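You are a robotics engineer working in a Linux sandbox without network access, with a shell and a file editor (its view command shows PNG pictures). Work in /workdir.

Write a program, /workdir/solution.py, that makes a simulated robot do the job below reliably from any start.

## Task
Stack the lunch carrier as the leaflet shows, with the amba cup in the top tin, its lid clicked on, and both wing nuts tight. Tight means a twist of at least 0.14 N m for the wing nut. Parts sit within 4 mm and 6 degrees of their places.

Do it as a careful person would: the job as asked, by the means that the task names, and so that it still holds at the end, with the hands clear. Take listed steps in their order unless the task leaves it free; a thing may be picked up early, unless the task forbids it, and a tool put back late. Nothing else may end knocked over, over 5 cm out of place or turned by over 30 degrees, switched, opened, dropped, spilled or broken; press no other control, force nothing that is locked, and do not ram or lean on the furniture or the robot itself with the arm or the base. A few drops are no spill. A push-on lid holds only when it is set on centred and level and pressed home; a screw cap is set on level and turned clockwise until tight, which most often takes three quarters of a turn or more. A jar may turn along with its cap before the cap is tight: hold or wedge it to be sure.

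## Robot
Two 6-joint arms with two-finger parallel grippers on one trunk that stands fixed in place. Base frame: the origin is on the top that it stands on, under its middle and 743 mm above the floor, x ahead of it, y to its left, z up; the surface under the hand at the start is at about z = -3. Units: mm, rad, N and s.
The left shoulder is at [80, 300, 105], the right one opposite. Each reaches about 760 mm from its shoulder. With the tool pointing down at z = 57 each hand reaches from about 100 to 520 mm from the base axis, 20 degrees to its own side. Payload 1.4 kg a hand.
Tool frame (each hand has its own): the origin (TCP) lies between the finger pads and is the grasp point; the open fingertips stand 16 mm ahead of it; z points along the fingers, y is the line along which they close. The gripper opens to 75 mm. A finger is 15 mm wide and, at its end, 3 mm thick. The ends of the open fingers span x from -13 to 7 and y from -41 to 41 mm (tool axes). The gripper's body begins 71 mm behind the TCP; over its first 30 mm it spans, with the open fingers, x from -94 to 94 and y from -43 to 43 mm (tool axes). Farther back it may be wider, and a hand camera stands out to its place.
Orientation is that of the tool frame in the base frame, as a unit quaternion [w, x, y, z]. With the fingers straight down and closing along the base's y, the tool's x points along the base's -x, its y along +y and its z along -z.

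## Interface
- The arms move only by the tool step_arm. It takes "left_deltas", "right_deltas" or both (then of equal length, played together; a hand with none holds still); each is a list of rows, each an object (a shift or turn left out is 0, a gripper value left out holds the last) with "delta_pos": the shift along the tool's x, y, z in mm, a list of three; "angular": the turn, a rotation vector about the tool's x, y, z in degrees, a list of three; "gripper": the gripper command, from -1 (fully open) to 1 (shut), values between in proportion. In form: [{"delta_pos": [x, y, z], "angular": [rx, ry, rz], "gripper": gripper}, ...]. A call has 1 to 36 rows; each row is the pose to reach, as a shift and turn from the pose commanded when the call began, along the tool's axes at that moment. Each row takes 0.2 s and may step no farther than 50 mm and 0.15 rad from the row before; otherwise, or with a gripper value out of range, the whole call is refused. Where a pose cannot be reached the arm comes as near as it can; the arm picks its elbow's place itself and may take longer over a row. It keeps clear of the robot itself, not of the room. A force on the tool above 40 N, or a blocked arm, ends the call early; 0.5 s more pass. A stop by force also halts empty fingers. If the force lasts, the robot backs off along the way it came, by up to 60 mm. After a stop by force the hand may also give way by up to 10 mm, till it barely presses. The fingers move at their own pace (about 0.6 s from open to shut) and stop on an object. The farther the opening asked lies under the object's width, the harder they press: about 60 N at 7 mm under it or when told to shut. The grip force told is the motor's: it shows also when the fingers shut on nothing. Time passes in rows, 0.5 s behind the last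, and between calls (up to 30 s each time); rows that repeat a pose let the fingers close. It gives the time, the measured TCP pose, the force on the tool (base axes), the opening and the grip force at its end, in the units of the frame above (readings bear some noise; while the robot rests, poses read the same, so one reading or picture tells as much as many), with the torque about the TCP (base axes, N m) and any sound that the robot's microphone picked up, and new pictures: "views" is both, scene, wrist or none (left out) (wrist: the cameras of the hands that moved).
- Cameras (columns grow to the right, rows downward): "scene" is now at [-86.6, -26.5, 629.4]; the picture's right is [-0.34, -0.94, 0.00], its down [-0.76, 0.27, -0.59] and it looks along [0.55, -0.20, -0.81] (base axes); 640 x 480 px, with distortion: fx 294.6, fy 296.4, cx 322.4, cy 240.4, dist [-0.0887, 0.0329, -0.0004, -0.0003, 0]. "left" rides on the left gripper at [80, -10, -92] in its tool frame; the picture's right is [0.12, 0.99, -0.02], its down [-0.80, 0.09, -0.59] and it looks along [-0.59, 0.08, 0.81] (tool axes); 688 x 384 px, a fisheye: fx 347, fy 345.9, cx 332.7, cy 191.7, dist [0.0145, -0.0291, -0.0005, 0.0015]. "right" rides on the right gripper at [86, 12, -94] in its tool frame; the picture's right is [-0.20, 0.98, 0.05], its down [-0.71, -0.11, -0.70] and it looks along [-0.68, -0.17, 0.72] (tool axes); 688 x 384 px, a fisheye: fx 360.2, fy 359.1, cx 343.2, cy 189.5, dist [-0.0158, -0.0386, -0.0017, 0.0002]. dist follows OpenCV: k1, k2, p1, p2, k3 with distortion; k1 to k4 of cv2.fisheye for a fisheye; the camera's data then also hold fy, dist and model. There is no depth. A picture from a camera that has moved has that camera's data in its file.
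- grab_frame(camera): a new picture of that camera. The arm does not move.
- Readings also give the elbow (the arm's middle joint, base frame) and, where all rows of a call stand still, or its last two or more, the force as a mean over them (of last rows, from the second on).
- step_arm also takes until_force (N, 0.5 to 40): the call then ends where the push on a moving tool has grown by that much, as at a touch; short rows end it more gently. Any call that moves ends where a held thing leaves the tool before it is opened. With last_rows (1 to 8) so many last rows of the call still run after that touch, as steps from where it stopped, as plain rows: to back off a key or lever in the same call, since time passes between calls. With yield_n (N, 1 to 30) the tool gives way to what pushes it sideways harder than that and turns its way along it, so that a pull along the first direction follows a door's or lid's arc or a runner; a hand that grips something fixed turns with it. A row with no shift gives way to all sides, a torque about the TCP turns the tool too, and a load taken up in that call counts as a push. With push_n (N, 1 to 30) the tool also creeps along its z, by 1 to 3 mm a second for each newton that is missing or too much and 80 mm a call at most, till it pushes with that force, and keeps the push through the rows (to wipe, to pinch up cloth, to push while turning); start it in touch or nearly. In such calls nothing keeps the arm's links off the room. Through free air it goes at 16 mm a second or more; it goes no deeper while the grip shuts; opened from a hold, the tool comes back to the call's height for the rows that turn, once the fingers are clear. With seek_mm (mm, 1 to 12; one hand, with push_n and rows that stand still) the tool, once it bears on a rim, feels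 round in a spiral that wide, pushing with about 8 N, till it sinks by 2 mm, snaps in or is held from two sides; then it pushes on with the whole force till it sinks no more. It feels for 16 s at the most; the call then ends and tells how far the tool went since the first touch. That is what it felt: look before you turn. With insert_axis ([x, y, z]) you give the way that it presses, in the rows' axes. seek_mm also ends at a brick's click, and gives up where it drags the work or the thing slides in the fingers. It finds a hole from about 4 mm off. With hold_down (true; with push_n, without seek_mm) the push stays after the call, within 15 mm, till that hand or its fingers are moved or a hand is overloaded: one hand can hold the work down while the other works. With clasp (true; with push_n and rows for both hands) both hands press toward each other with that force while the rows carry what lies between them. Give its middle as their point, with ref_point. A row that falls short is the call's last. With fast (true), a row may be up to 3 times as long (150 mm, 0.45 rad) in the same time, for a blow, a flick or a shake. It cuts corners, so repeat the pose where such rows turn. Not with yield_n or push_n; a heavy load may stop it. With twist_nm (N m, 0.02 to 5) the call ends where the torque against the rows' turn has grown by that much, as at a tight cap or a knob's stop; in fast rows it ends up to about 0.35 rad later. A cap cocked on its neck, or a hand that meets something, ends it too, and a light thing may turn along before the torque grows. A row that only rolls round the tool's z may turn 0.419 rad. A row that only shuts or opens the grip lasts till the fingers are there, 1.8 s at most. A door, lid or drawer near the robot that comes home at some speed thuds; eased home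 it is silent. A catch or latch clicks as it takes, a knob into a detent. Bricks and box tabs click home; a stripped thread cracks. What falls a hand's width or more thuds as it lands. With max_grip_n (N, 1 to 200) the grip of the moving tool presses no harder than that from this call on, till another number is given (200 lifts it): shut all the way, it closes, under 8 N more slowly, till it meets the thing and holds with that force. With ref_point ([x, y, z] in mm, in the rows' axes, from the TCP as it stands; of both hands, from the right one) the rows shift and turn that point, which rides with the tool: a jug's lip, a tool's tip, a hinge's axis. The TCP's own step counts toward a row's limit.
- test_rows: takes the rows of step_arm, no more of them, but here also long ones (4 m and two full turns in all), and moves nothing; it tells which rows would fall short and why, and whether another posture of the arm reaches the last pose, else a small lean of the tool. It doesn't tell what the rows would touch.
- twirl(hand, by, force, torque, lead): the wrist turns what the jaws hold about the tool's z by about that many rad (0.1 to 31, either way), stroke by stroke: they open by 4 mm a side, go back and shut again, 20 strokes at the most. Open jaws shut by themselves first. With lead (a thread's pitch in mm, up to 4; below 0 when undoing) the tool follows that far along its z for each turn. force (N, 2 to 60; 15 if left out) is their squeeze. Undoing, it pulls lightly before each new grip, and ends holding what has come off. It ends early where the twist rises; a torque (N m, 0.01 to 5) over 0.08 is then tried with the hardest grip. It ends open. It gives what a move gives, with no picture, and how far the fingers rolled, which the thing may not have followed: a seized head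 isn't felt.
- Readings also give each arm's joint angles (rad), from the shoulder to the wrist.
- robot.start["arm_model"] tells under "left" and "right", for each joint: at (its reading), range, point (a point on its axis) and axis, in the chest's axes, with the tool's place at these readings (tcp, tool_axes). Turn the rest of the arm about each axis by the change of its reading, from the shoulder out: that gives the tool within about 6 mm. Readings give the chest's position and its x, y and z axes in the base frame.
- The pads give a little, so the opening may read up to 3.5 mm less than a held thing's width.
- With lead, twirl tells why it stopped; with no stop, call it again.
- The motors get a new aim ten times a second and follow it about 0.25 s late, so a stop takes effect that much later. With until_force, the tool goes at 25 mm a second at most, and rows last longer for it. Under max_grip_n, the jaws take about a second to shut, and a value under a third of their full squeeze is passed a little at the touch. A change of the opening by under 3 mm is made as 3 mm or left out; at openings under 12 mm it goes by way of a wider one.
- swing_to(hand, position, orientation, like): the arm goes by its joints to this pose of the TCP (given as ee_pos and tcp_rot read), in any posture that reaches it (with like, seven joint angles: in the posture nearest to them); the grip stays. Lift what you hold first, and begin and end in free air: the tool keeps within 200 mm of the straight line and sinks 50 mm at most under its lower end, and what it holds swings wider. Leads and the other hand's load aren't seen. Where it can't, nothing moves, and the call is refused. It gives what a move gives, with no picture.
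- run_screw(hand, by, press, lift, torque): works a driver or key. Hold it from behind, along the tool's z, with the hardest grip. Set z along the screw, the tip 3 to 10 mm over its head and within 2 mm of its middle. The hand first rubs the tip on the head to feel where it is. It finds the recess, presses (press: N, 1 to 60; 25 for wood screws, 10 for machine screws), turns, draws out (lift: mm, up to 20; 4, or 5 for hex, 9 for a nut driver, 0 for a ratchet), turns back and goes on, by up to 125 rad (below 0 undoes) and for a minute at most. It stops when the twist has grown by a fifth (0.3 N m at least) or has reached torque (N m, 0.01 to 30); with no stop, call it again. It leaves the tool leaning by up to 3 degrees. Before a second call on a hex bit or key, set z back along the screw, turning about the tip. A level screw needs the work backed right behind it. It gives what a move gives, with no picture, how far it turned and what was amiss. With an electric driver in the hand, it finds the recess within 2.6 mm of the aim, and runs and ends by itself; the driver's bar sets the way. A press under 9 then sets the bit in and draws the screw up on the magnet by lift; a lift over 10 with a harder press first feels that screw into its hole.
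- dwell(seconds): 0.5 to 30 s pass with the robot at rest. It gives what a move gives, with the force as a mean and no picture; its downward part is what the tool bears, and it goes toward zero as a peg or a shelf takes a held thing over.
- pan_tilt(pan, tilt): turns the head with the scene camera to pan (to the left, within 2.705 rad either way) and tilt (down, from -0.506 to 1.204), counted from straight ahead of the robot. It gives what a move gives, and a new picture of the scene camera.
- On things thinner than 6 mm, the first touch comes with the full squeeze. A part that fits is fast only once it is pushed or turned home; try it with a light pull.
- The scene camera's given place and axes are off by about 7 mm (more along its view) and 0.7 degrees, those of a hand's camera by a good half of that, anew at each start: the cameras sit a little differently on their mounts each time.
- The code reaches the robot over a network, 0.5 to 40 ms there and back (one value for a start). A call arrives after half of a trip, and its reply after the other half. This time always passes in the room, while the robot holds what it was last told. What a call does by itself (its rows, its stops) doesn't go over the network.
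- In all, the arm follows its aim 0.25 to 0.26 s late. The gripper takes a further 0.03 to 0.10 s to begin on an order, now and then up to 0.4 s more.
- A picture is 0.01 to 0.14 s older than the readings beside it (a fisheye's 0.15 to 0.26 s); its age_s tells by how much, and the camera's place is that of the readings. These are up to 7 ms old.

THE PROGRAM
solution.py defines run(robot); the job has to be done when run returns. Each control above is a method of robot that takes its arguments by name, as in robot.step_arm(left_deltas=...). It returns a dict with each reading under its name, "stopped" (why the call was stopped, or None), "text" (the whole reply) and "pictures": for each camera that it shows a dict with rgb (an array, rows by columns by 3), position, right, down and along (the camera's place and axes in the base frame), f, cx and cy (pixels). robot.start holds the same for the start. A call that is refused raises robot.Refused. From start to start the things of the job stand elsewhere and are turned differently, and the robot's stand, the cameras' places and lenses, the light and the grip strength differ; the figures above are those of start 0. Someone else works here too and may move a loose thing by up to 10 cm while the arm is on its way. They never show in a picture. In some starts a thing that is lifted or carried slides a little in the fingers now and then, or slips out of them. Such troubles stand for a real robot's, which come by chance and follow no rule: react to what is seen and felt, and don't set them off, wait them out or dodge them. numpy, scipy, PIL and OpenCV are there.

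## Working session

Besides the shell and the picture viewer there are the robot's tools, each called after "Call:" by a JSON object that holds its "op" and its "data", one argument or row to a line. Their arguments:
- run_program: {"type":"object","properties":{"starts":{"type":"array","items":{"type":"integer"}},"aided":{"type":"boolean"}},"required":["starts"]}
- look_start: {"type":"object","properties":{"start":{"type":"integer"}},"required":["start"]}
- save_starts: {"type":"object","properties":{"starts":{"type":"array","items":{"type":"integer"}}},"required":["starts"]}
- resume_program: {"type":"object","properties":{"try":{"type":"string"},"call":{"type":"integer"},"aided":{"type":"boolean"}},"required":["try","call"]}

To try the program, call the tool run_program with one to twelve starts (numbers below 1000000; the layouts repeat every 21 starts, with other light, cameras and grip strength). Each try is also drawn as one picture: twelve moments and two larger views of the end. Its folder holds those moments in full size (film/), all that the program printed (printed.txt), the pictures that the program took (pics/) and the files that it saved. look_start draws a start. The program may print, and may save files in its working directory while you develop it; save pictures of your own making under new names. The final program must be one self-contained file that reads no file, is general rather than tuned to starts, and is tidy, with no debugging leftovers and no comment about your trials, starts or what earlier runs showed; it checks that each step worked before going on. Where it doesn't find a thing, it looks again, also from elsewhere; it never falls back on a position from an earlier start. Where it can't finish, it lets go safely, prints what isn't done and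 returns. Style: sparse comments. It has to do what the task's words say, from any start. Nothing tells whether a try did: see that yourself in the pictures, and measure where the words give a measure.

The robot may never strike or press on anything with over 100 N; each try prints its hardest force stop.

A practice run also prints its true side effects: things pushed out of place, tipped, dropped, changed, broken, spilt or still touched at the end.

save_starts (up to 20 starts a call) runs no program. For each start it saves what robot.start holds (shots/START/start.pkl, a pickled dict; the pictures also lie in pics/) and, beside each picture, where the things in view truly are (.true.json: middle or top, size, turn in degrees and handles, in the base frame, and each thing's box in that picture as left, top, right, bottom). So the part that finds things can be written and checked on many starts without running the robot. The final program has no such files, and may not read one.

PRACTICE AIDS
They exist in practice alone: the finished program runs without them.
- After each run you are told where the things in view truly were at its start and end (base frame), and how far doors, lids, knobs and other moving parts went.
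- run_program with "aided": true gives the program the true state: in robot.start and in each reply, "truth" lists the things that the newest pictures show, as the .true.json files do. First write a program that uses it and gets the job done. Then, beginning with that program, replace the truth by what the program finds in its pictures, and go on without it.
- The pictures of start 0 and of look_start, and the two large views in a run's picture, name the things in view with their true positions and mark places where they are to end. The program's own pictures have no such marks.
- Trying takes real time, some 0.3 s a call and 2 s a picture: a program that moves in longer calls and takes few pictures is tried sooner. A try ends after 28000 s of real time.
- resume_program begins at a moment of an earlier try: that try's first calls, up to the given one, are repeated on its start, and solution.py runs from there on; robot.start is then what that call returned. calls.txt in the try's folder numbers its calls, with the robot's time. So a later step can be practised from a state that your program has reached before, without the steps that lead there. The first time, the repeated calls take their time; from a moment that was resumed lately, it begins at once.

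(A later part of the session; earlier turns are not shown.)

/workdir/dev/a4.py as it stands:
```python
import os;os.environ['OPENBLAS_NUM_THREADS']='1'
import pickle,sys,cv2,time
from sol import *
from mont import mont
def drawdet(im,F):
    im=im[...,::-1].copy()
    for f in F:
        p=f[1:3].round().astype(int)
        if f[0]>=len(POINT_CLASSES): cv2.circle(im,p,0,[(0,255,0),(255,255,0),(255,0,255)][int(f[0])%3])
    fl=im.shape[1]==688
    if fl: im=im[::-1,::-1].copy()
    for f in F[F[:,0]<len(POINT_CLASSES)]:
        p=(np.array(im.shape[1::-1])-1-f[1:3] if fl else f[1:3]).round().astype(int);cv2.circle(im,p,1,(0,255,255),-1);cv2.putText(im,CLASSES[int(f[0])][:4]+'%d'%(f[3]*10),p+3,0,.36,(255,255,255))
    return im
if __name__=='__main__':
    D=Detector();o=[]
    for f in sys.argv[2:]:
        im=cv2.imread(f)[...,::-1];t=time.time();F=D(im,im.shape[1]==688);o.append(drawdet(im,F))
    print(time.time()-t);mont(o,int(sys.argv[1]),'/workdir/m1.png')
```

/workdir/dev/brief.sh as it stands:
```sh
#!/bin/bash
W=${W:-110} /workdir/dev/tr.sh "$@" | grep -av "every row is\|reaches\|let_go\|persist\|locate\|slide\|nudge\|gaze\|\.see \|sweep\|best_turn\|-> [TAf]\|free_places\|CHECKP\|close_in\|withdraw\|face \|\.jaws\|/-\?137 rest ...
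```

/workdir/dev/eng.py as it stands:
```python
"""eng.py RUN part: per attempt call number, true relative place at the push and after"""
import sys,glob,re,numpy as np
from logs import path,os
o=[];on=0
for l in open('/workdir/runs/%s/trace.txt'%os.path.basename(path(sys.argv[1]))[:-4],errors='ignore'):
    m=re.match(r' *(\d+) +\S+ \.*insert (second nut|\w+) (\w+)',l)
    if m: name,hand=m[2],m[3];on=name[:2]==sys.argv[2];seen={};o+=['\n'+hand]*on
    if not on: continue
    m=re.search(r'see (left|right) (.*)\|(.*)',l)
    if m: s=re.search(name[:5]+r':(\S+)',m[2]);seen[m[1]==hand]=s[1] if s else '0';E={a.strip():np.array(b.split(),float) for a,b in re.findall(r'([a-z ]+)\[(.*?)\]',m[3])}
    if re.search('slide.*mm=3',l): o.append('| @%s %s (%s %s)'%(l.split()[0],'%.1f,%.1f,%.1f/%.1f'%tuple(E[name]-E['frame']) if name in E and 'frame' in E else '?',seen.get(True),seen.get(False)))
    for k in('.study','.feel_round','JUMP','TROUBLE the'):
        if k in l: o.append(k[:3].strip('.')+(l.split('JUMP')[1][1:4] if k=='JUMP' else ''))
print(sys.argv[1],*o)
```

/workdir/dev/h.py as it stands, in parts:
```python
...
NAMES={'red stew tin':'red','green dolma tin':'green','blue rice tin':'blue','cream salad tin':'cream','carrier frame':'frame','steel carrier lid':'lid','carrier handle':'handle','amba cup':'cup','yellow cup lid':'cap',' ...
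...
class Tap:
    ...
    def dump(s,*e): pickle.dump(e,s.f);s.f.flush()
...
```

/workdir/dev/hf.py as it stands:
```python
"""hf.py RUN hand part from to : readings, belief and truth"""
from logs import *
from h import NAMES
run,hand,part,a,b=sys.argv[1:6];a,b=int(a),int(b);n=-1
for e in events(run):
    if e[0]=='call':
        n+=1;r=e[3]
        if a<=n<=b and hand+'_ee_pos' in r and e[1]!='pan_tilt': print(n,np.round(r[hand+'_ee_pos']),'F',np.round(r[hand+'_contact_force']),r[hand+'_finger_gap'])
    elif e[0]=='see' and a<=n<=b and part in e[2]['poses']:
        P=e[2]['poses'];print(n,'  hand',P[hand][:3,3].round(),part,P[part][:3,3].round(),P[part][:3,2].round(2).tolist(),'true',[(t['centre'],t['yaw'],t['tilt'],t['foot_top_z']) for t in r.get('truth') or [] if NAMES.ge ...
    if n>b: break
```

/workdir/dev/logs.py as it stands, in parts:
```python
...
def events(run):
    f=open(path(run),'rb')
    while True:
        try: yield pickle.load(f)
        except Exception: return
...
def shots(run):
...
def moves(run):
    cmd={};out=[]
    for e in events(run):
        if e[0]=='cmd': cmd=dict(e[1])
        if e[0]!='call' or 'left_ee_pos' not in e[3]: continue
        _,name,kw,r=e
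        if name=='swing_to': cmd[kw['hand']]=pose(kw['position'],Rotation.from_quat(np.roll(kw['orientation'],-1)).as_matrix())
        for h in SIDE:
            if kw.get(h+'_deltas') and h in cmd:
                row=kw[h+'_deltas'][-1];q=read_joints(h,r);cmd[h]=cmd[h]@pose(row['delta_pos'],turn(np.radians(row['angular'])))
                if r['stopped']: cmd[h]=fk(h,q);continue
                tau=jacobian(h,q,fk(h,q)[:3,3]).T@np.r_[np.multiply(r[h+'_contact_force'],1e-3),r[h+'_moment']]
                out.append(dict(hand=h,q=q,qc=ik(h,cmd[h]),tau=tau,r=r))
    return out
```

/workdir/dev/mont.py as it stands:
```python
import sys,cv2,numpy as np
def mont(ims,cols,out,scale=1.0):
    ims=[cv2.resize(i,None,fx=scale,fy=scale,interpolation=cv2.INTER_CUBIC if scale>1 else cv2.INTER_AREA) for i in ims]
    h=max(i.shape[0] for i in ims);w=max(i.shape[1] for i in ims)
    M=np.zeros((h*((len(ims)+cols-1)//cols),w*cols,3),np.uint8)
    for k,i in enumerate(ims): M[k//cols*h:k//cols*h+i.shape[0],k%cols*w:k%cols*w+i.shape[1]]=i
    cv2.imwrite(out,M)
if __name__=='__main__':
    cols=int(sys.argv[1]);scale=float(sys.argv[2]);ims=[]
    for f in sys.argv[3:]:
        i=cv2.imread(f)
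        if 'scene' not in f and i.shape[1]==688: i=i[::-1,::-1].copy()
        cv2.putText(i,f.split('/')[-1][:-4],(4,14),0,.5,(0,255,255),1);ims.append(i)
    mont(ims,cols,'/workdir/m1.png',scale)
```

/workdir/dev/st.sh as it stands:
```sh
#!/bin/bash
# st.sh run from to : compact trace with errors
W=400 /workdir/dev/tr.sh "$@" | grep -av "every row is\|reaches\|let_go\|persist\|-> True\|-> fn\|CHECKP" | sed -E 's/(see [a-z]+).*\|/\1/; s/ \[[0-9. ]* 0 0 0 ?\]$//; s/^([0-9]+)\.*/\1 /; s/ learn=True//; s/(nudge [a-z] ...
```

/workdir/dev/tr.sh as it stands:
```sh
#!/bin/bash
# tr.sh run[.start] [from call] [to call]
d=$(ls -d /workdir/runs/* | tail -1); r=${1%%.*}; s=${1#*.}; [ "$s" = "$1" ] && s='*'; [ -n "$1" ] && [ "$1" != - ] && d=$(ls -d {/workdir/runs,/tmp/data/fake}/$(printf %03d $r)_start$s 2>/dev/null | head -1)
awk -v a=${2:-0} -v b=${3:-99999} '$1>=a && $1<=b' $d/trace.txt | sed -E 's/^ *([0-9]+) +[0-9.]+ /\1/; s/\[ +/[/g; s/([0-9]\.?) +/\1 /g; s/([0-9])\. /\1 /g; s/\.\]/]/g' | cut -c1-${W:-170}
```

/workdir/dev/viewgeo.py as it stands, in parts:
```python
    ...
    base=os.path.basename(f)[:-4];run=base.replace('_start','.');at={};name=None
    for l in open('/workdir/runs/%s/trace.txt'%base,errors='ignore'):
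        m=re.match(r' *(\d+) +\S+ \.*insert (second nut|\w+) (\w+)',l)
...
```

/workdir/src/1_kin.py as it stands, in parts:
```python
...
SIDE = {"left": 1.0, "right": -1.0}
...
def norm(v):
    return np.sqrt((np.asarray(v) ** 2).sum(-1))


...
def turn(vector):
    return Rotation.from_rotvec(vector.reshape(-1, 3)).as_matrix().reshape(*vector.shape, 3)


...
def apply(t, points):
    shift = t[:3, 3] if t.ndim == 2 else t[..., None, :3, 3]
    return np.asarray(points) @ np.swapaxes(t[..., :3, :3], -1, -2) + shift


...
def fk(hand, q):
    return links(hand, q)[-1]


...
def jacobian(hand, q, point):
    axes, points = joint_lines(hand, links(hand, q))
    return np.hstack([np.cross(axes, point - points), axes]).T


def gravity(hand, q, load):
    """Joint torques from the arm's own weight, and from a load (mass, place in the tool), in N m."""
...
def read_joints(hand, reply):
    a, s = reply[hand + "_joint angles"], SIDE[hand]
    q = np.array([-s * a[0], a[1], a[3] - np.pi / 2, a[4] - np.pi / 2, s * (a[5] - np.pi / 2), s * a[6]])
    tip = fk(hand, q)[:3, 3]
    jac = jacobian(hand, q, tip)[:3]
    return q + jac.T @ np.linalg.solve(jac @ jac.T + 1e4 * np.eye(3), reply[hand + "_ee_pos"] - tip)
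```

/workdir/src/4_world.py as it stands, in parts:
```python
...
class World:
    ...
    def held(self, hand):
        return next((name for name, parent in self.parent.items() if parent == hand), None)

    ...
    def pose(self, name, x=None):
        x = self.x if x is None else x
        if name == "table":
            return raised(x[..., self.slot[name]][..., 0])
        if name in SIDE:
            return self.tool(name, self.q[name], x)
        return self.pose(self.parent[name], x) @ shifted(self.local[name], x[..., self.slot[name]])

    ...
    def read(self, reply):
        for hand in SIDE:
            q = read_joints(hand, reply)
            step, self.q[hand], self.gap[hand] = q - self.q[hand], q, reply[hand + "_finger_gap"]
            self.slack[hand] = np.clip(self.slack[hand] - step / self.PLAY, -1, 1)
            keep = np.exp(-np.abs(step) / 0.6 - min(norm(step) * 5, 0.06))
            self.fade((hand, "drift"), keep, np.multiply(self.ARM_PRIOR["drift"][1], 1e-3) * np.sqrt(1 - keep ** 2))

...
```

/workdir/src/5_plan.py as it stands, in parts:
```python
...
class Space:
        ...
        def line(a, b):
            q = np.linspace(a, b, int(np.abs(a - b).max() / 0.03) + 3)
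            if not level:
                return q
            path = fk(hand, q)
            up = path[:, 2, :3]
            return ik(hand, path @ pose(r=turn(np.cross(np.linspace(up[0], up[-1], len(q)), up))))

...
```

View /workdir/m1.png

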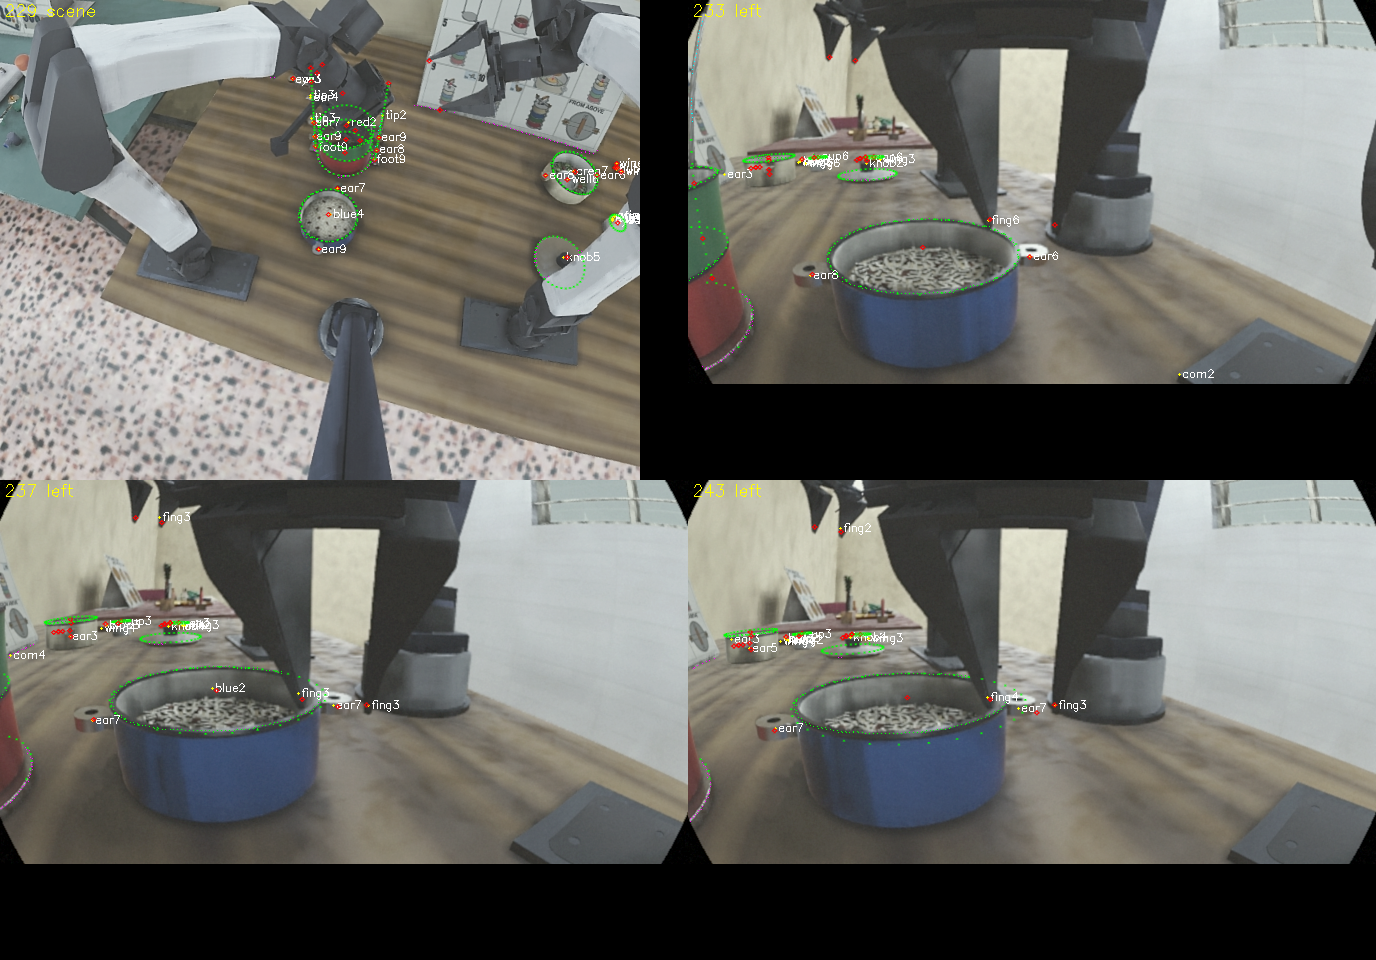

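```bash
cd /workdir/dev; python3 hf.py 036.203 right frame 46 72 | cut -c1-150; ./brief.sh 36.207 372 566 | sed -E 's/[0-9]+ (entered|align|watch|go_and_see|inspect|travel) [^;]*;//g' | cut -c1-1300; python3 hf.py 036.207 right cream 478 500 | awk 'NR%2'| cut -c1-150
```

```text
46 [310. 162. 101.] F [ 0. -2.  2.] 5.1
47   hand [323. 148.  77.] frame [261. 142.  -6.] [0.0, -0.01, 1.0] true [([257.0, 142.0, 103.0], 9.0, 0, [-1.0, 208.0])]
48 [312. 159. 139.] F [-1. -0. -6.] 5.1
49   hand [323. 147. 115.] frame [259. 141.  31.] [-0.0, 0.0, 1.0] true [([255.0, 141.0, 139.0], 9.0, 1, [33.0, 244.0])]
50   hand [321. 148. 113.] frame [258. 140.  33.] [0.01, 0.0, 1.0] true [([255.0, 141.0, 139.0], 9.0, 1, [33.0, 244.0])]
51 [300.  10. 114.] F [-1. -6. -4.] 5.1
52   hand [313.  -5. 106.] frame [315.  59.  29.] [-0.01, 0.02, 1.0] true [([312.0, 61.0, 132.0], -89.0, 1, [26.0, 238.0])]
53   hand [312.  -2. 106.] frame [312.  62.  27.] [0.02, 0.0, 1.0] true [([312.0, 61.0, 132.0], -89.0, 1, [26.0, 238.0])]
54 [300.  10.  95.] F [-1.  0. -0.] 5.1
55   hand [313.  -3.  87.] frame [314.  61.   8.] [-0.01, -0.01, 1.0] true [([314.0, 60.0, 112.0], -89.0, 1, [6.0, 218.0])]
56   hand [312.  -3.  86.] frame [314.  59.  22.] [-0.01, -0.01, 1.0] true [([314.0, 60.0, 112.0], -89.0, 1, [6.0, 218.0])]
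57 [298.  11.  84.] F [-1. -6.  2.] 5.1
58   hand [310.  -2.  77.] frame [317.  59.   9.] [-0.04, -0.0, 1.0] true [([315.0, 59.0, 104.0], -92.0, 0, [-2.0, 209.0])]
59   hand [310.  -2.  78.] frame [315.  58.  16.] [-0.02, -0.0, 1.0] true [([315.0, 59.0, 104.0], -92.0, 0, [-2.0, 209.0])]
60 [301.   8. 127.] F [-1.  1. -4.] 5.1
61 [305.  42.  94.] F [ 0.  5. -2.] 5.1
62   hand [318.  29.  84.] frame [310.  88.   8.] [-0.02, 0.01, 1.0] true [([309.0, 91.0, 107.0], -81.0, 1, [2.0, 212.0])]
63   hand [317.  28.  82.] frame [309.  87.  10.] [-0.01, 0.01, 1.0] true [([309.0, 91.0, 107.0], -81.0, 1, [2.0, 212.0])]
64 [303.  44.  90.] F [ 1.  6. -2.] 5.1
65   hand [315.  31.  78.] frame [306.  90.   6.] [-0.01, 0.01, 1.0] true [([306.0, 93.0, 103.0], -80.0, 0, [-1.0, 208.0])]
66   hand [315.  31.  78.] frame [307.  90.   6.] [-0.02, 0.0, 1.0] true [([306.0, 93.0, 103.0], -80.0, 0, [-1.0, 208.0])]
67 [303.  46.  88.] F [-1.  1.  4.] 5.1
68   hand [316.  32.  76.] frame [307.  92.  -1.] [-0.02, -0.0, 1.0] true [([306.0, 94.0, 103.0], -79.0, 0, [-1.0, 208.0])]
69   hand [316.  33.  77.] frame [307.  93.   4.] [-0.02, -0.01, 1.0] true [([306.0, 94.0, 103.0], -79.0, 0, [-1.0, 208.0])]
70 [304.  46.  88.] F [-0. -2. -0.] 5.1
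71 [304.  46.  88.] F [ 1. -4. -1.] 35.1
72 [265.  51. 103.] F [ 1. -2. -2.] 35.1
372 sits blue;372 DONE fitting the blue [([274.0, 58.0, 115.0], 90.0, 0)] [([274.0, 57.0, 112.0], -90.0, 0)];373 stack cream;373 take cream;373 pick cream left T[-36 43 51]/45;388  -> 4.1;391  -> left;392 insert cream left;392 present cream left;395 study cream left;401 engage cream left 0;409  -> False;409 feel_round cream left T[273 57 187]/92 2.8;412  -> False;412  -> False;413 engage cream left 1;424  -> False;424 feel_round cream left T[273 58 186]/92 4.3;427  -> False;427  -> False;428 study cream left anew=True;433 engage cream left 2;437 JUMP nut [548.5 -584.5];447  -> False;447 feel_round cream left T[273 59 186]/92 2.8;450  -> False;450  -> False;451 engage cream left 3;474  -> False;474 feel_round cream left T[274 59 186]/92 4.3;489 release cream left frame;491  -> 21.1;494 sits cream;494  -> False;494 TROUBLE the cream does not sit in its place;494 recover;502 stack cream;502 sits cream;502  -> False;502 take cream;502 pick cream left T[44 -35 51]/45;516  -> 4.1;519  -> left;520 insert cream left;520 present cream left;523 study cream left;529 engage cream left 0;560 release cream left frame;562  -> 21.1;565 sits cream;565 DONE fitting the cream [([273.0, 55.0, 158.0], 88.0, 0)] [([273.0, 56.0, 112.0], -91.0, 0)];566 stack cup;566 take cup;566 pick cup right T[-4 4 30
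478 [ 314. -120.  286.] F [ 4. -1.  4.] 74.5
480   hand [ 311. -125.  281.] cream [279.  59. 172.] [-0.01, 0.0, 1.0] true [([279.0, 57.0, 196.0], 95.0, 1, [172.0, 221.0])]
482   hand [ 311. -125.  281.] cream [281.  58. 149.] [-0.02, 0.01, 1.0] true [([279.0, 56.0, 173.0], 94.0, 2, [148.0, 199.0])]
484 [ 314. -120.  286.] F [3. 0. 4.] 74.5
486   hand [ 311. -126.  281.] cream [280.  57. 144.] [-0.03, 0.01, 1.0] true [([280.0, 56.0, 169.0], 94.0, 2, [142.0, 195.0])]
488   hand [ 311. -126.  281.] cream [281.  57. 137.] [-0.03, 0.01, 1.0] true [([280.0, 55.0, 162.0], 93.0, 2, [136.0, 188.0])]
490 [ 314. -120.  286.] F [ 3. -2.  4.] 74.5
492 [ 314. -120.  286.] F [ 3. -1.  3.] 74.5
494   hand [ 311. -126.  281.] cream [283.  57. 135.] [-0.1, 0.02, 1.0] true [([280.0, 56.0, 160.0], 94.0, 6, [128.0, 191.0])]
496 [ 247. -486.  237.] F [ 2. -0.  4.] 74.5
498   hand [ 250. -479.  230.] cream [283.  57. 135.] [-0.1, 0.02, 1.0] true [([280.0, 56.0, 160.0], 94.0, 6, [128.0, 191.0])]
500   hand [ 250. -479.  230.] cream [282.  57. 135.] [-0.1, 0.02, 1.0] true [([280.0, 56.0, 160.0], 94.0, 6, [128.0, 191.0])]
```

```bash
cd /workdir/dev; python3 eng.py 036.207 cr; python3 view.py 036.207 2 md 408 409 446 447 487 488;  for f in ../runs/036*; do for p in red green blue cream handle lid cup; do echo -n "$(grep -ac "engage $p" $f/trace.txt)"; done; echo -n " "; done
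```

```text
036.207 
left st | @406 2.4,1.6,-1.6/-1.9 (3.0 2.4) fe | @421 2.2,0.8,-2.0/-3.3 (2.9 2.3) fe st JUMnut | @444 3.1,0.5,-1.5/-4.4 (2.9 2.7) fe | @471 2.9,0.2,-2.0/-5.0 (3.0 2.7) fe TRO 
left st | @543 0.0,-1.8,0.7/-0.9 (2.9 2.3) JUMcap JUMcap JUMcap
1113111 1212002 1111111 1114111 1112001 1112111 1112111 1112111 1111111 1111111 1115111 1111111 
```

View /workdir/m1.png

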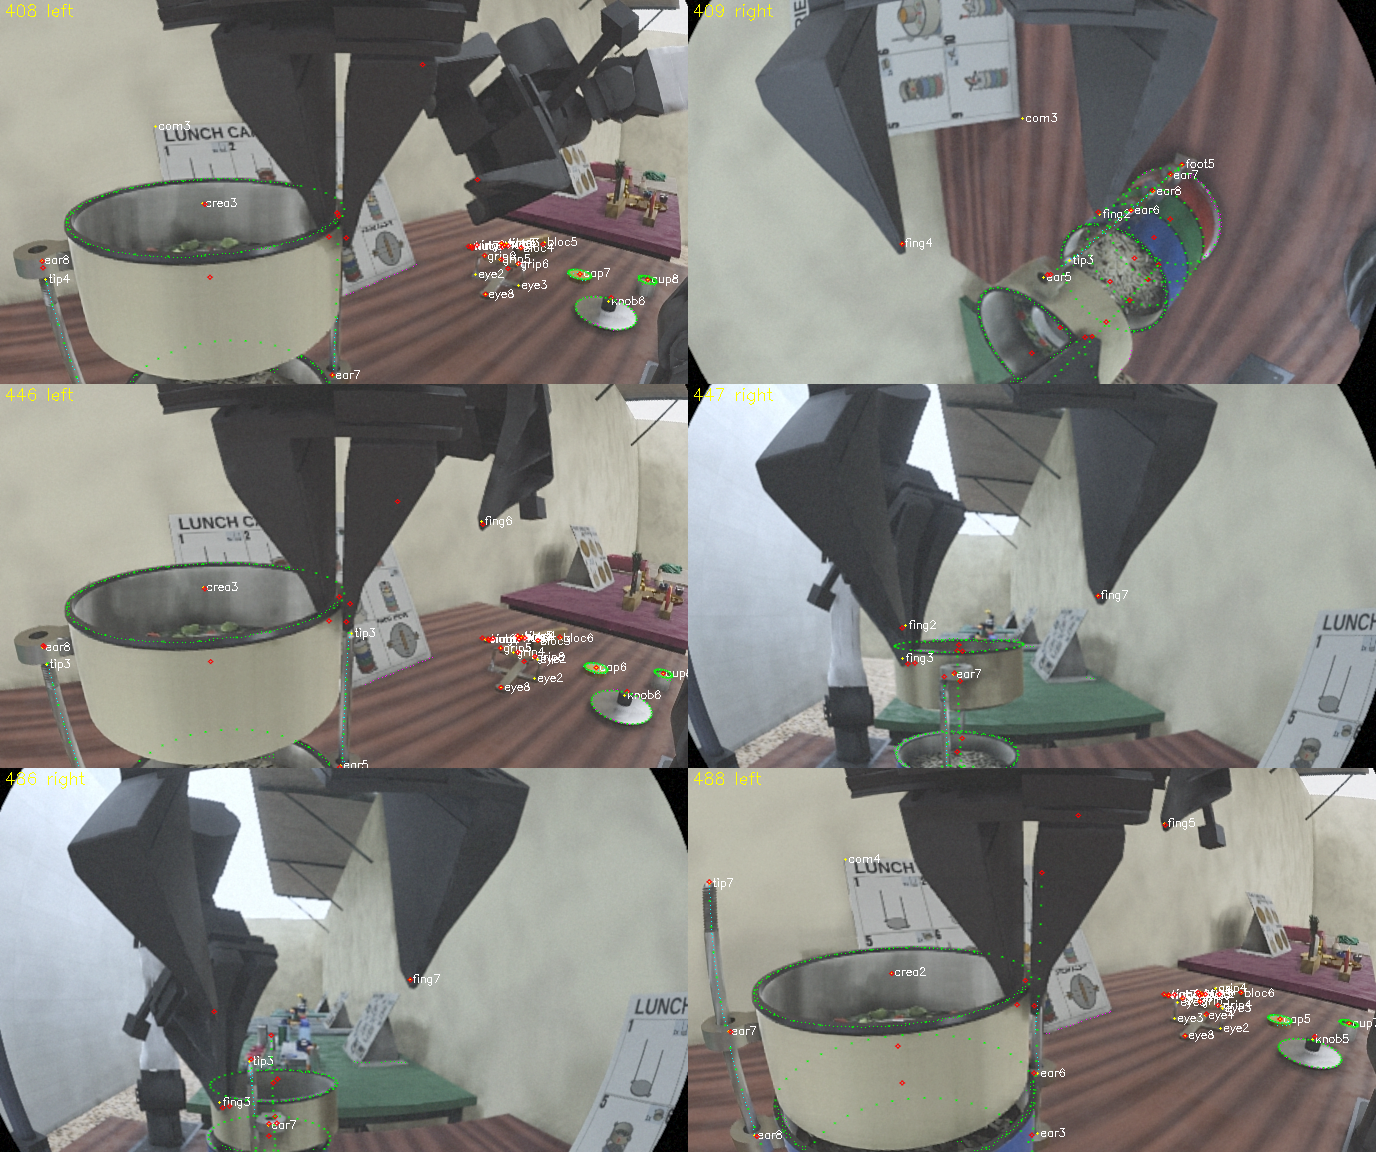

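```bash
cd /workdir/dev; for s in 190 193 198 199 200 201 202; do python3 eng.py 036.$s cr | tr '\n' ' '; python3 eng.py 036.$s bl | tr '\n' ' ' | cut -d' ' -f2-; done; for f in ../runs/03[24]*; do for p in red green blue cream; do echo -n "$(grep -ac "engage $p" $f/trace.txt)"; done; echo -n " "; done; echo; W=100 ./st.sh 36.207 386 412 | tr ';' '\n' | grep -a "see\|slide"
```

```text
036.190  right st | @370 -0.9,0.5,-0.3/0.0 (2.7 2.4) fe | @388 -1.1,0.1,-0.8/1.0 (2.8 2.4) fe st | @411 0.7,0.6,-0.9/1.2 (2.6 2.0) fe  right st | @304 -1.1,-0.3,-1.5/-1.8 (2.3 2.3) fe 
036.193  right st | @436 96.7,53.4,0.3/-74.1 (2.7 0) fe | @451 96.0,52.7,1.4/-73.7 (2.6 0) fe JUMfra  left st JUMnut JUMcre JUMnut JUMnut | @374 93.3,49.1,0.9/-72.0 (2.5 2.6) JUMnut fe JUMcre JUMnut JUMcre JUMnut JUMcre JUMnut JUMnut JUMnut JUMnut JUMnut 
036.198  right st | @359 -0.1,1.8,-0.5/2.1 (2.7 2.7) fe | @386 0.0,1.6,0.1/2.9 (2.7 2.7) fe st | @406 -2.1,0.4,0.9/1.2 (2.6 2.2) fe | @421 -1.9,-0.1,0.9/1.2 (2.7 2.3) fe  left st | @292 -0.5,1.0,0.4/-0.8 (2.5 2.3) 
036.199  right st | @316 -2.2,-0.8,0.7/-1.3 (3.0 2.5) fe | @337 -2.1,0.1,0.9/-0.8 (2.9 2.5)  left st | @246 1.5,0.3,0.1/-2.0 (2.7 2.3) fe 
036.200  left st | @276 -1.4,0.0,-0.2/-2.9 (2.8 1.7) fe | @294 -0.6,-0.1,-0.3/-0.9 (3.2 1.7)  left st | @219 -1.4,-1.1,0.6/0.1 (2.7 2.4) 
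036.201  left st | @323 -0.6,0.8,-0.5/-2.0 (2.9 1.7) fe | @335 -1.2,0.0,-1.1/0.3 (2.9 1.7)  left st | @256 -0.7,0.4,-0.6/-0.6 (2.7 2.1) 
036.202  left st | @305 -1.6,1.1,0.7/-1.1 (2.5 2.3) fe | @317 -1.7,0.6,1.0/-1.0 (2.7 2.4) fe  left JUMnut st | @238 -0.4,1.2,0.6/0.8 (2.7 2.1) 
1111 1111 1111 1211 1111 1111 1111 1121 1111 1113 0000 1111 1111 1212 1111 1121 0000 1111 
387 see L frame[0.4 1.3 -0.3 -0 ] cream[1.7 1.9 -0.7 -2.2]
389 see L frame[0.4 1.3 -0.4 0 ] cream[0.8 2.5 -1.2 -1.2]
389 slide L T[183 -113 89]/174
391 see L frame[0.4 1.2 -0.4 0.1] cream[0.7 3 -0.2 -1.2]
392 see scene frame[0.4 1.1 -0.4 0.1] cream[0 2.5 0 -0.7]
394 see scene frame[1.7 1.2 -0.4 0.1] cream[1.1 2.5 -2 -1 ]
395 see L frame[-0.1 1 -0.3 -0.6] cream[0.5 1.4 -1.3 -1.4]
395 go_and_see R [273.9 -10.6 233.2] 150 (0.8,1.2) ([134.5 -112.3 -47.1],[-1 0 0]) A(5, 6)
397 see R frame[-1.2 1.1 -0.3 1.7] cream[0.1 1.9 -1.7 -0.6]
397 go_and_see R [275.6 -10.6 233.2] 150 (0.15,0.55) ([138 -108 -47.7],[-1 0 0]) A(5, 6)
399 see R frame[-1.5 0.3 -0.2 2.2] cream[0.2 2.3 -2.1 0.2]
400 see L frame[-2 0 0.1 2 ] cream[-0.4 1.2 -1.4 -0.2]
400 slide L T[232 22 252]/136 mm=6
402 see L frame[-1.9 0.3 0 1.9] cream[0.5 1.5 -2.2 -0.3]
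403 see R frame[-2.1 0.2 0 2.1] cream[0.4 1.6 -2 -0.1]
405 see L frame[-2 0.3 -0 2 ] cream[0.5 0.8 -1.7 0.1]
406 see R frame[-2.1 0.3 0 2.1] cream[0.3 1.9 -1.6 0.2]
406 slide L T[232 22 237]/136 mm=3
408 see L frame[-1.8 0.6 -0.1 2.2] cream[0.4 0.7 -2 -0.2]
409 see R frame[-1.9 0.5 -0.1 2.3] cream[-0.1 0.8 -2 0.1]
411 see L frame[-1.6 0.7 -0.2 2.3] cream[0.5 0.9 -0.9 -0.5]
412 see R frame[-1.9 0.5 -0.2 2.6] cream[0.1 0.9 -0.9 0 ]
412 slide L T[233 22 251]/137 mm=5
```

```bash
cd /workdir/dev; cat > depth.py <<'EOF'
"""depth.py RUN part: believed/true guide offsets from the rod tips at each 'entered'"""
from logs import *
from h import NAMES
import re
for run in sys.argv[2:]:
    name=sys.argv[1];Z={s['n']:s for s in shots(run)};o=[]
    for l in open('/workdir/runs/%s/trace.txt'%run.replace('.','_start'),errors='ignore'):
        m=re.match(r' *(\d+) +\S+ \.*entered %s (\w+)'%name,l)
        if 'engage '+name in l: o.append('|')
        if not m: continue
        s=Z[int(m[1])+2];k=s['scale'];P=s['poses'];g=np.array([(ROD_X,0,EAR_Z-EAR_HALF),(-ROD_X,0,EAR_Z-EAR_HALF)])*k;tp=apply(P['frame'],np.array([(ROD_X,0,ROD_TOP),(-ROD_X,0,ROD_TOP)])*k)
        off=min((apply(P[name],g)-e for e in(tp,tp[::-1])),key=np.linalg.norm)
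        o.append('z%.1f,%.1f r%.1f,%.1f F%.0f'%(*off[:,2],*norm(off[:,:2]),s['reply'][m[2]+'_contact_force'][2]))
    print(run,*o)
EOF
python3 depth.py cream 036.190 036.198 036.199 036.200 036.201 036.202 036.207; python3 depth.py blue 036.190 036.198 036.199 036.200 036.201 036.202 036.207;  python3 depth.py red 036.190 036.198 036.199 036.200
```

```text
036.190 | z-0.2,-0.3 r4.4,4.4 F4 z0.5,-1.5 r2.0,2.6 F-6 | z-2.4,-3.4 r1.2,1.2 F3 z-0.7,-1.8 r3.6,3.1 F-0 | z-0.1,-2.8 r4.4,5.1 F4 z-6.5,-6.7 r1.8,2.3 F-4
036.198 | z-0.5,0.1 r2.4,2.6 F2 z0.7,1.9 r1.7,2.0 F-6 | z-2.6,0.7 r3.7,3.9 F3 z-0.4,1.1 r1.4,1.5 F-2 | z-2.2,0.0 r1.5,1.3 F5 z-2.1,-1.1 r1.5,1.7 F-5 | z-0.8,1.5 r1.2,1.8 F5 z-8.0,-7.7 r1.6,2.3 F-6
036.199 | z-0.6,0.8 r1.5,1.5 F4 z-2.4,-2.1 r3.7,2.4 F-3 | z-9.8,-10.9 r2.0,1.9 F2 z-9.9,-10.9 r2.2,1.6 F2
036.200 | z-0.8,-0.1 r2.9,4.7 F3 z-6.4,0.8 r1.1,1.3 F-6 | z-7.8,-7.2 r1.0,1.0 F2 z-8.0,-7.6 r1.2,1.7 F2
036.201 | z-0.6,-3.0 r3.2,2.5 F2 z-0.1,-2.4 r3.3,2.7 F-4 | z-2.7,-3.8 r2.3,2.2 F2 z-2.9,-3.9 r2.1,2.3 F2
036.202 | z0.4,-1.4 r2.8,2.6 F2 z1.8,-0.1 r0.9,0.7 F-0 | z0.7,-0.6 r2.4,2.7 F5 z-3.3,-3.1 r1.8,2.5 F-1
036.207 | z-1.4,-2.0 r1.7,1.2 F3 z-2.7,-0.4 r3.3,2.0 F-2 | z-3.5,-1.9 r4.3,3.8 F4 z-3.5,-1.4 r4.0,4.1 F-2 | z-4.0,-0.8 r5.7,7.1 F5 z-4.0,-0.7 r6.7,6.1 F-2 | z-2.5,-0.9 r6.0,7.6 F3 z-8.4,-4.4 r10.0,10.8 F-5 | z-5.0,-4.1 r0.4,0.5 F3 z-5.0,-4.0 r0.6,0.6 F3
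036.190 | z-0.7,-3.7 r3.2,5.2 F4 z-4.9,-2.7 r0.8,1.5 F-7
036.198 | z-7.1,-6.6 r1.5,1.9 F2 z-7.2,-6.5 r1.4,2.0 F2
036.199 | z-2.0,-3.0 r2.2,2.5 F3 z-5.6,-4.9 r0.3,1.6 F-3
036.200 | z-6.7,-7.2 r1.7,1.4 F2 z-6.5,-7.2 r1.8,1.5 F2
036.201 | z-5.9,-4.7 r0.9,1.5 F2 z-5.5,-4.5 r1.0,1.7 F2
036.202 | z-5.5,-6.7 r0.8,0.8 F2 z-5.4,-6.8 r1.0,0.7 F2
036.207 | z-7.4,-9.1 r0.2,0.5 F2 z-7.4,-9.2 r0.5,0.7 F2
036.190 | z-8.4,-7.9 r1.8,1.5 F2 z-8.3,-7.9 r2.1,1.4 F2
036.198 | z-3.5,-3.5 r0.2,0.7 F1 z-3.5,-3.6 r0.2,0.7 F1
036.199 | z-8.9,-7.6 r1.3,1.7 F1 z-9.0,-7.5 r1.3,1.8 F1
036.200 | z-6.6,-8.0 r1.3,1.5 F1 z-6.5,-7.9 r1.2,1.5 F1
```

```bash
cd /workdir/dev; cat > mass.py <<'EOF'
from logs import *
import collections
for run in sys.argv[1:]:
    F=collections.defaultdict(list);held={h:None for h in SIDE};last=None
    for e in events(run):
        if e[0]=='see': held={h:next((n for n,p in e[2]['parent'].items() if p==h),None) for h in SIDE}
        if e[0]=='call' and 'left_ee_pos' in e[3]:
            r=e[3]
            for h in SIDE:
                if last and len(e[2].get(h+'_deltas') or [])>3 and held[h] and r[h+'_finger_gap']>.5:
                    q=read_joints(h,r);d=q-read_joints(h,last);J=jacobian(h,q,fk(h,q)[:3,3]);tau=J.T@np.r_[np.multiply(r[h+'_contact_force'],1e-3),r[h+'_moment']]
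                    if abs(d[2])>.01: F[held[h]].append((tau[2]/J[2,2]*1e3,np.sign(d[2])/J[2,2]*1e3))
            last=r
    print(run,*['%s %.2f(%d)'%(n[:4],-np.median([f-1.05*s for f,s in v])/9.8,len(v)) for n,v in F.items()])
EOF
python3 mass.py 036.190 036.198 036.199 036.200 036.201 036.202 036.207; grep -n -A16 "^def gravity" ../src/1_kin.py
```

```text
036.190 fram -0.27(4) red -0.43(13) gree -0.44(13) blue -0.39(11) crea -0.53(12) cup 0.03(6) cap -0.23(5) lid -0.16(5) hand 0.74(5) nut 0.12(15) seco 0.02(4)
036.198 fram 0.28(5) red -0.31(13) gree -0.26(12) blue -0.55(9) crea -0.68(14) cup -0.24(5) cap 0.44(4) lid 0.79(5) hand -0.64(7) nut -0.22(10) seco 0.09(9)
036.199 fram 0.38(5) red -0.50(14) gree -0.42(11) blue -0.56(10) crea -0.36(10) cup -0.20(5) cap -0.12(17)
036.200 red -0.47(13) gree -0.40(12) blue -0.56(10) crea -0.59(10) cup -0.29(6) cap -0.78(5) lid -0.27(5) hand -0.49(7) nut -0.17(35) seco -0.54(5)
036.201 fram -0.36(4) red -0.54(13) gree -0.39(11) blue -0.46(10) crea -0.46(10) cup -0.76(6) cap -0.16(4) lid 0.71(5) hand -0.08(5) nut -0.44(5) seco -0.11(11)
036.202 fram 0.21(4) red -0.38(13) gree -0.50(12) blue -0.65(10) crea -0.64(10) cup -0.18(5) cap -0.29(5) lid 0.33(4) hand -0.44(8) nut 0.06(6) seco -0.49(5)
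036.207 fram 0.01(3) red -0.40(14) gree -0.42(12) blue -0.54(9) crea -0.58(26) cup -0.57(6) cap -0.22(5) lid -0.22(5) hand -0.76(7) nut -0.60(11) seco -0.47(8)
159:def gravity(hand, q, load):
160-    """Joint torques from the arm's own weight, and from a load (mass, place in the tool), in N m."""
161-    frames = links(hand, q)
162-    axes, points = joint_lines(hand, frames)
163-
164-    def torque(link, mass, place):
165-        centre = frames[link][..., :3, :3] @ np.asarray(place, float) + frames[link][..., :3, 3]
166-        about = (np.cross(centre[..., None, :] - points, -9.81e-3 * mass * UP) * axes).sum(-1)
167-        return about * (np.arange(6) <= link + 1)
168-
169-    return sum(torque(i, *link) for i, link in enumerate(LINK_MASSES)), torque(4, *load)
170-
171-
172-def read_joints(hand, reply):
173-    a, s = reply[hand + "_joint angles"], SIDE[hand]
174-    q = np.array([-s * a[0], a[1], a[3] - np.pi / 2, a[4] - np.pi / 2, s * (a[5] - np.pi / 2), s * a[6]])
175-    tip = fk(hand, q)[:3, 3]
```

```bash
cd /workdir/dev; cat > mass.py <<'EOF'
from logs import *
import collections
for run in sys.argv[1:]:
    F=collections.defaultdict(list);held={h:None for h in SIDE};cmd={};lastq={}
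    for e in events(run):
        if e[0]=='see': held={h:next((n for n,p in e[2]['parent'].items() if p==h),None) for h in SIDE};P=e[2]['poses'];k=e[2]['scale']
        if e[0]!='call' or 'left_ee_pos' not in e[3]: continue
        _,name,kw,r=e
        if name=='swing_to': cmd[kw['hand']]=pose(kw['position'],Rotation.from_quat(np.roll(kw['orientation'],-1)).as_matrix())
        for h in SIDE:
            q=read_joints(h,r)
            if kw.get(h+'_deltas') and h in cmd:
                row=kw[h+'_deltas'][-1];cmd[h]=cmd[h]@pose(row['delta_pos'],turn(np.radians(row['angular'])));n=held[h]
                if n and r[h+'_grasp_force']>8 and P[n][2,3]>(0 if n=='frame' else 20) and len(kw[h+'_deltas'])>3:
                    g=gravity(h,q,(1,apply(inv(P[h])@P[n],20*UP)))[1]/Rig.STIFFNESS;d=q-lastq[h];y=ik(h,cmd[h])-q-np.sign(d)*Rig.FRICTION
                    F[n]+=[-y[j]/g[j] for j in(1,2) if abs(d[j])>.015]
            lastq[h]=q
    print(run,'%.2f'%k,*['%s %.2f'%(n[:4],np.median(v)) for n,v in F.items()])
EOF
python3 mass.py 036.190 036.198 036.199 036.200 036.201 036.202 036.207
```

```text
036.190 0.95 fram 0.12 red 0.11 gree 0.16 blue 0.09 crea 0.13 cup 0.01 cap -0.06 lid -0.02 hand -0.03 nut -0.05 seco -0.06
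036.198 0.95 fram 0.17 red 0.16 gree 0.24 blue 0.21 crea 0.02 cup -0.04 cap -0.10 lid 0.13 hand -0.11 nut -0.07 seco -0.16
036.199 0.95 fram 0.17 red 0.22 gree 0.21 blue 0.14 crea 0.19 cup 0.03 cap -0.03
036.200 0.96 red 0.20 gree 0.09 blue 0.21 crea 0.15 cup 0.11 cap 0.08 lid 0.15 hand 0.02 nut -0.05 seco -0.13
036.201 0.93 fram 0.13 red 0.21 gree 0.19 blue 0.17 crea 0.16 cup 0.06 cap 0.01 lid 0.06 hand 0.08 nut -0.03 seco -0.07
036.202 0.97 fram 0.27 red 0.25 gree 0.18 blue -0.01 crea 0.12 cup 0.04 cap 0.08 lid 0.01 hand 0.09 nut 0.06 seco -0.07
036.207 1.02 fram 0.40 red 0.24 gree 0.22 blue 0.20 crea 0.11 cup 0.10 cap 0.11 lid 0.10 hand 0.10 nut -0.09 seco -0.07
```

```bash
cd /workdir/dev; python3 - <<'EOF'
s=open('mass.py').read()
s=s.replace("F[n]+=[-y[j]/g[j] for j in(1,2) if abs(d[j])>.015]","A[n]+=[(-y[j]/g[j],j,d[j]>0) for j in(1,2,3) if abs(d[j])>.015 and abs(g[j])>.015]").replace("for run in","A=collections.defaultdict(list)\nfor run in")
s=s[:s.index("    print(run")]+"""for n,v in A.items():
    v=np.array(v);print(n,*['j%d %.2f/%.2f'%(j,*[np.median(v[(v[:,1]==j)&(v[:,2]==u),0]) for u in(0,1)]) for j in(1,2,3)],len(v))
"""
open('mass.py','w').write(s)
EOF
python3 mass.py 036.{190,198,199,200,201,202,207,209,203,195,204} 2>/dev/null
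```

```text
frame j1 -0.30/0.21 j2 0.25/0.25 j3 1.19/1.17 78
red j1 0.38/0.16 j2 -0.39/0.16 j3 1.11/1.87 295
green j1 0.39/0.22 j2 -0.62/0.14 j3 1.11/2.15 248
blue j1 0.39/0.39 j2 -0.53/0.11 j3 1.02/2.15 214
cream j1 0.27/0.15 j2 0.05/0.04 j3 0.63/0.55 266
cup j1 0.22/0.63 j2 -0.64/-0.11 j3 0.34/1.94 109
cap j1 0.11/-0.07 j2 -0.48/-0.06 j3 -0.11/-0.10 111
lid j1 0.23/-0.01 j2 -0.50/-0.03 j3 0.38/1.36 90
handle j1 0.09/0.12 j2 -0.45/0.04 j3 0.44/1.38 120
nut j1 -0.15/-0.05 j2 0.06/-0.04 j3 0.03/-0.03 184
second nut j1 -0.07/-0.01 j2 -0.13/-0.07 j3 0.07/0.17 108
```

```bash
cd /workdir/dev; cat > mass2.py <<'EOF'
from logs import *
A=[]
for run in sys.argv[1:]:
    held={h:None for h in SIDE};cmd={};lastq={};P=None
    for e in events(run):
        if e[0]=='see': held={h:next((n for n,p in e[2]['parent'].items() if p==h),None) for h in SIDE};P=e[2]['poses'];k=e[2]['scale']
        if e[0]!='call' or 'left_ee_pos' not in e[3]: continue
        _,name,kw,r=e
        if name=='swing_to': cmd[kw['hand']]=pose(kw['position'],Rotation.from_quat(np.roll(kw['orientation'],-1)).as_matrix())
        for h in SIDE:
            q=read_joints(h,r)
            if kw.get(h+'_deltas') and h in cmd:
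                Q=ik(h,np.array([cmd[h]]+[cmd[h]@pose(row['delta_pos'],turn(np.radians(row['angular']))) for row in kw[h+'_deltas']]));row=kw[h+'_deltas'][-1];cmd[h]=cmd[h]@pose(row['delta_pos'],turn(np.radians(row['angular'])));n=held[h]
                if P is not None and (n is None and r[h+'_grasp_force']<3 or n and r[h+'_grasp_force']>8 and (P[n][2,3]>200*k or 20<P[n][2,3] and norm((P[n]-P['frame'])[:2,3])>100)):
                    x=lastq[h].copy()
                    for c in Q: x=np.clip(x,c-Rig.FRICTION,c+Rig.FRICTION)
                    g=gravity(h,q,(1,apply(inv(P[h])@P[n],20*UP) if n else 0*UP))[1];tau=jacobian(h,q,fk(h,q)[:3,3]).T@np.r_[np.multiply(r[h+'_contact_force'],1e-3),r[h+'_moment']]
                    A.append((n,g,Q[-1]-q,tau,q-lastq[h],run))
            lastq[h]=q
pickle.dump(A,open('/tmp/data/mass2.pkl','wb'))
im=np.full((660,1320,3),255,np.uint8);col={None:(200,200,200),'red':(0,0,255),'green':(0,160,0),'blue':(255,0,0),'cream':(0,170,220)}
for j in range(6):
    for r in range(3): cv2.rectangle(im,(220*j,220*r),(220*j+220,220*r+220),0);cv2.line(im,(220*j,220*r+110),(220*j+220,220*r+110),(150,)*3);cv2.line(im,(220*j+110,220*r),(220*j+110,220*r+220),(150,)*3)
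    s=(25,25,25,60,100,200)[j]
    for n,g,y,tau,d,_ in sorted(A,key=lambda a:a[0] is not None):
        if n in col:
            for r,(u,v) in enumerate(((tau[j]*s,y[j]*2000),(g[j]*s*.7,y[j]*2000),(g[j]*s*.7,tau[j]*s))): cv2.circle(im,(int(220*j+110+np.clip(u,-108,108)),int(220*r+110-np.clip(v,-108,108))),1,col[n],-1)
cv2.imwrite('/workdir/m1.png',im)
EOF
python3 mass2.py 036.{190,198,199,200,201,202,207,209}
```

```text
(no output)
```

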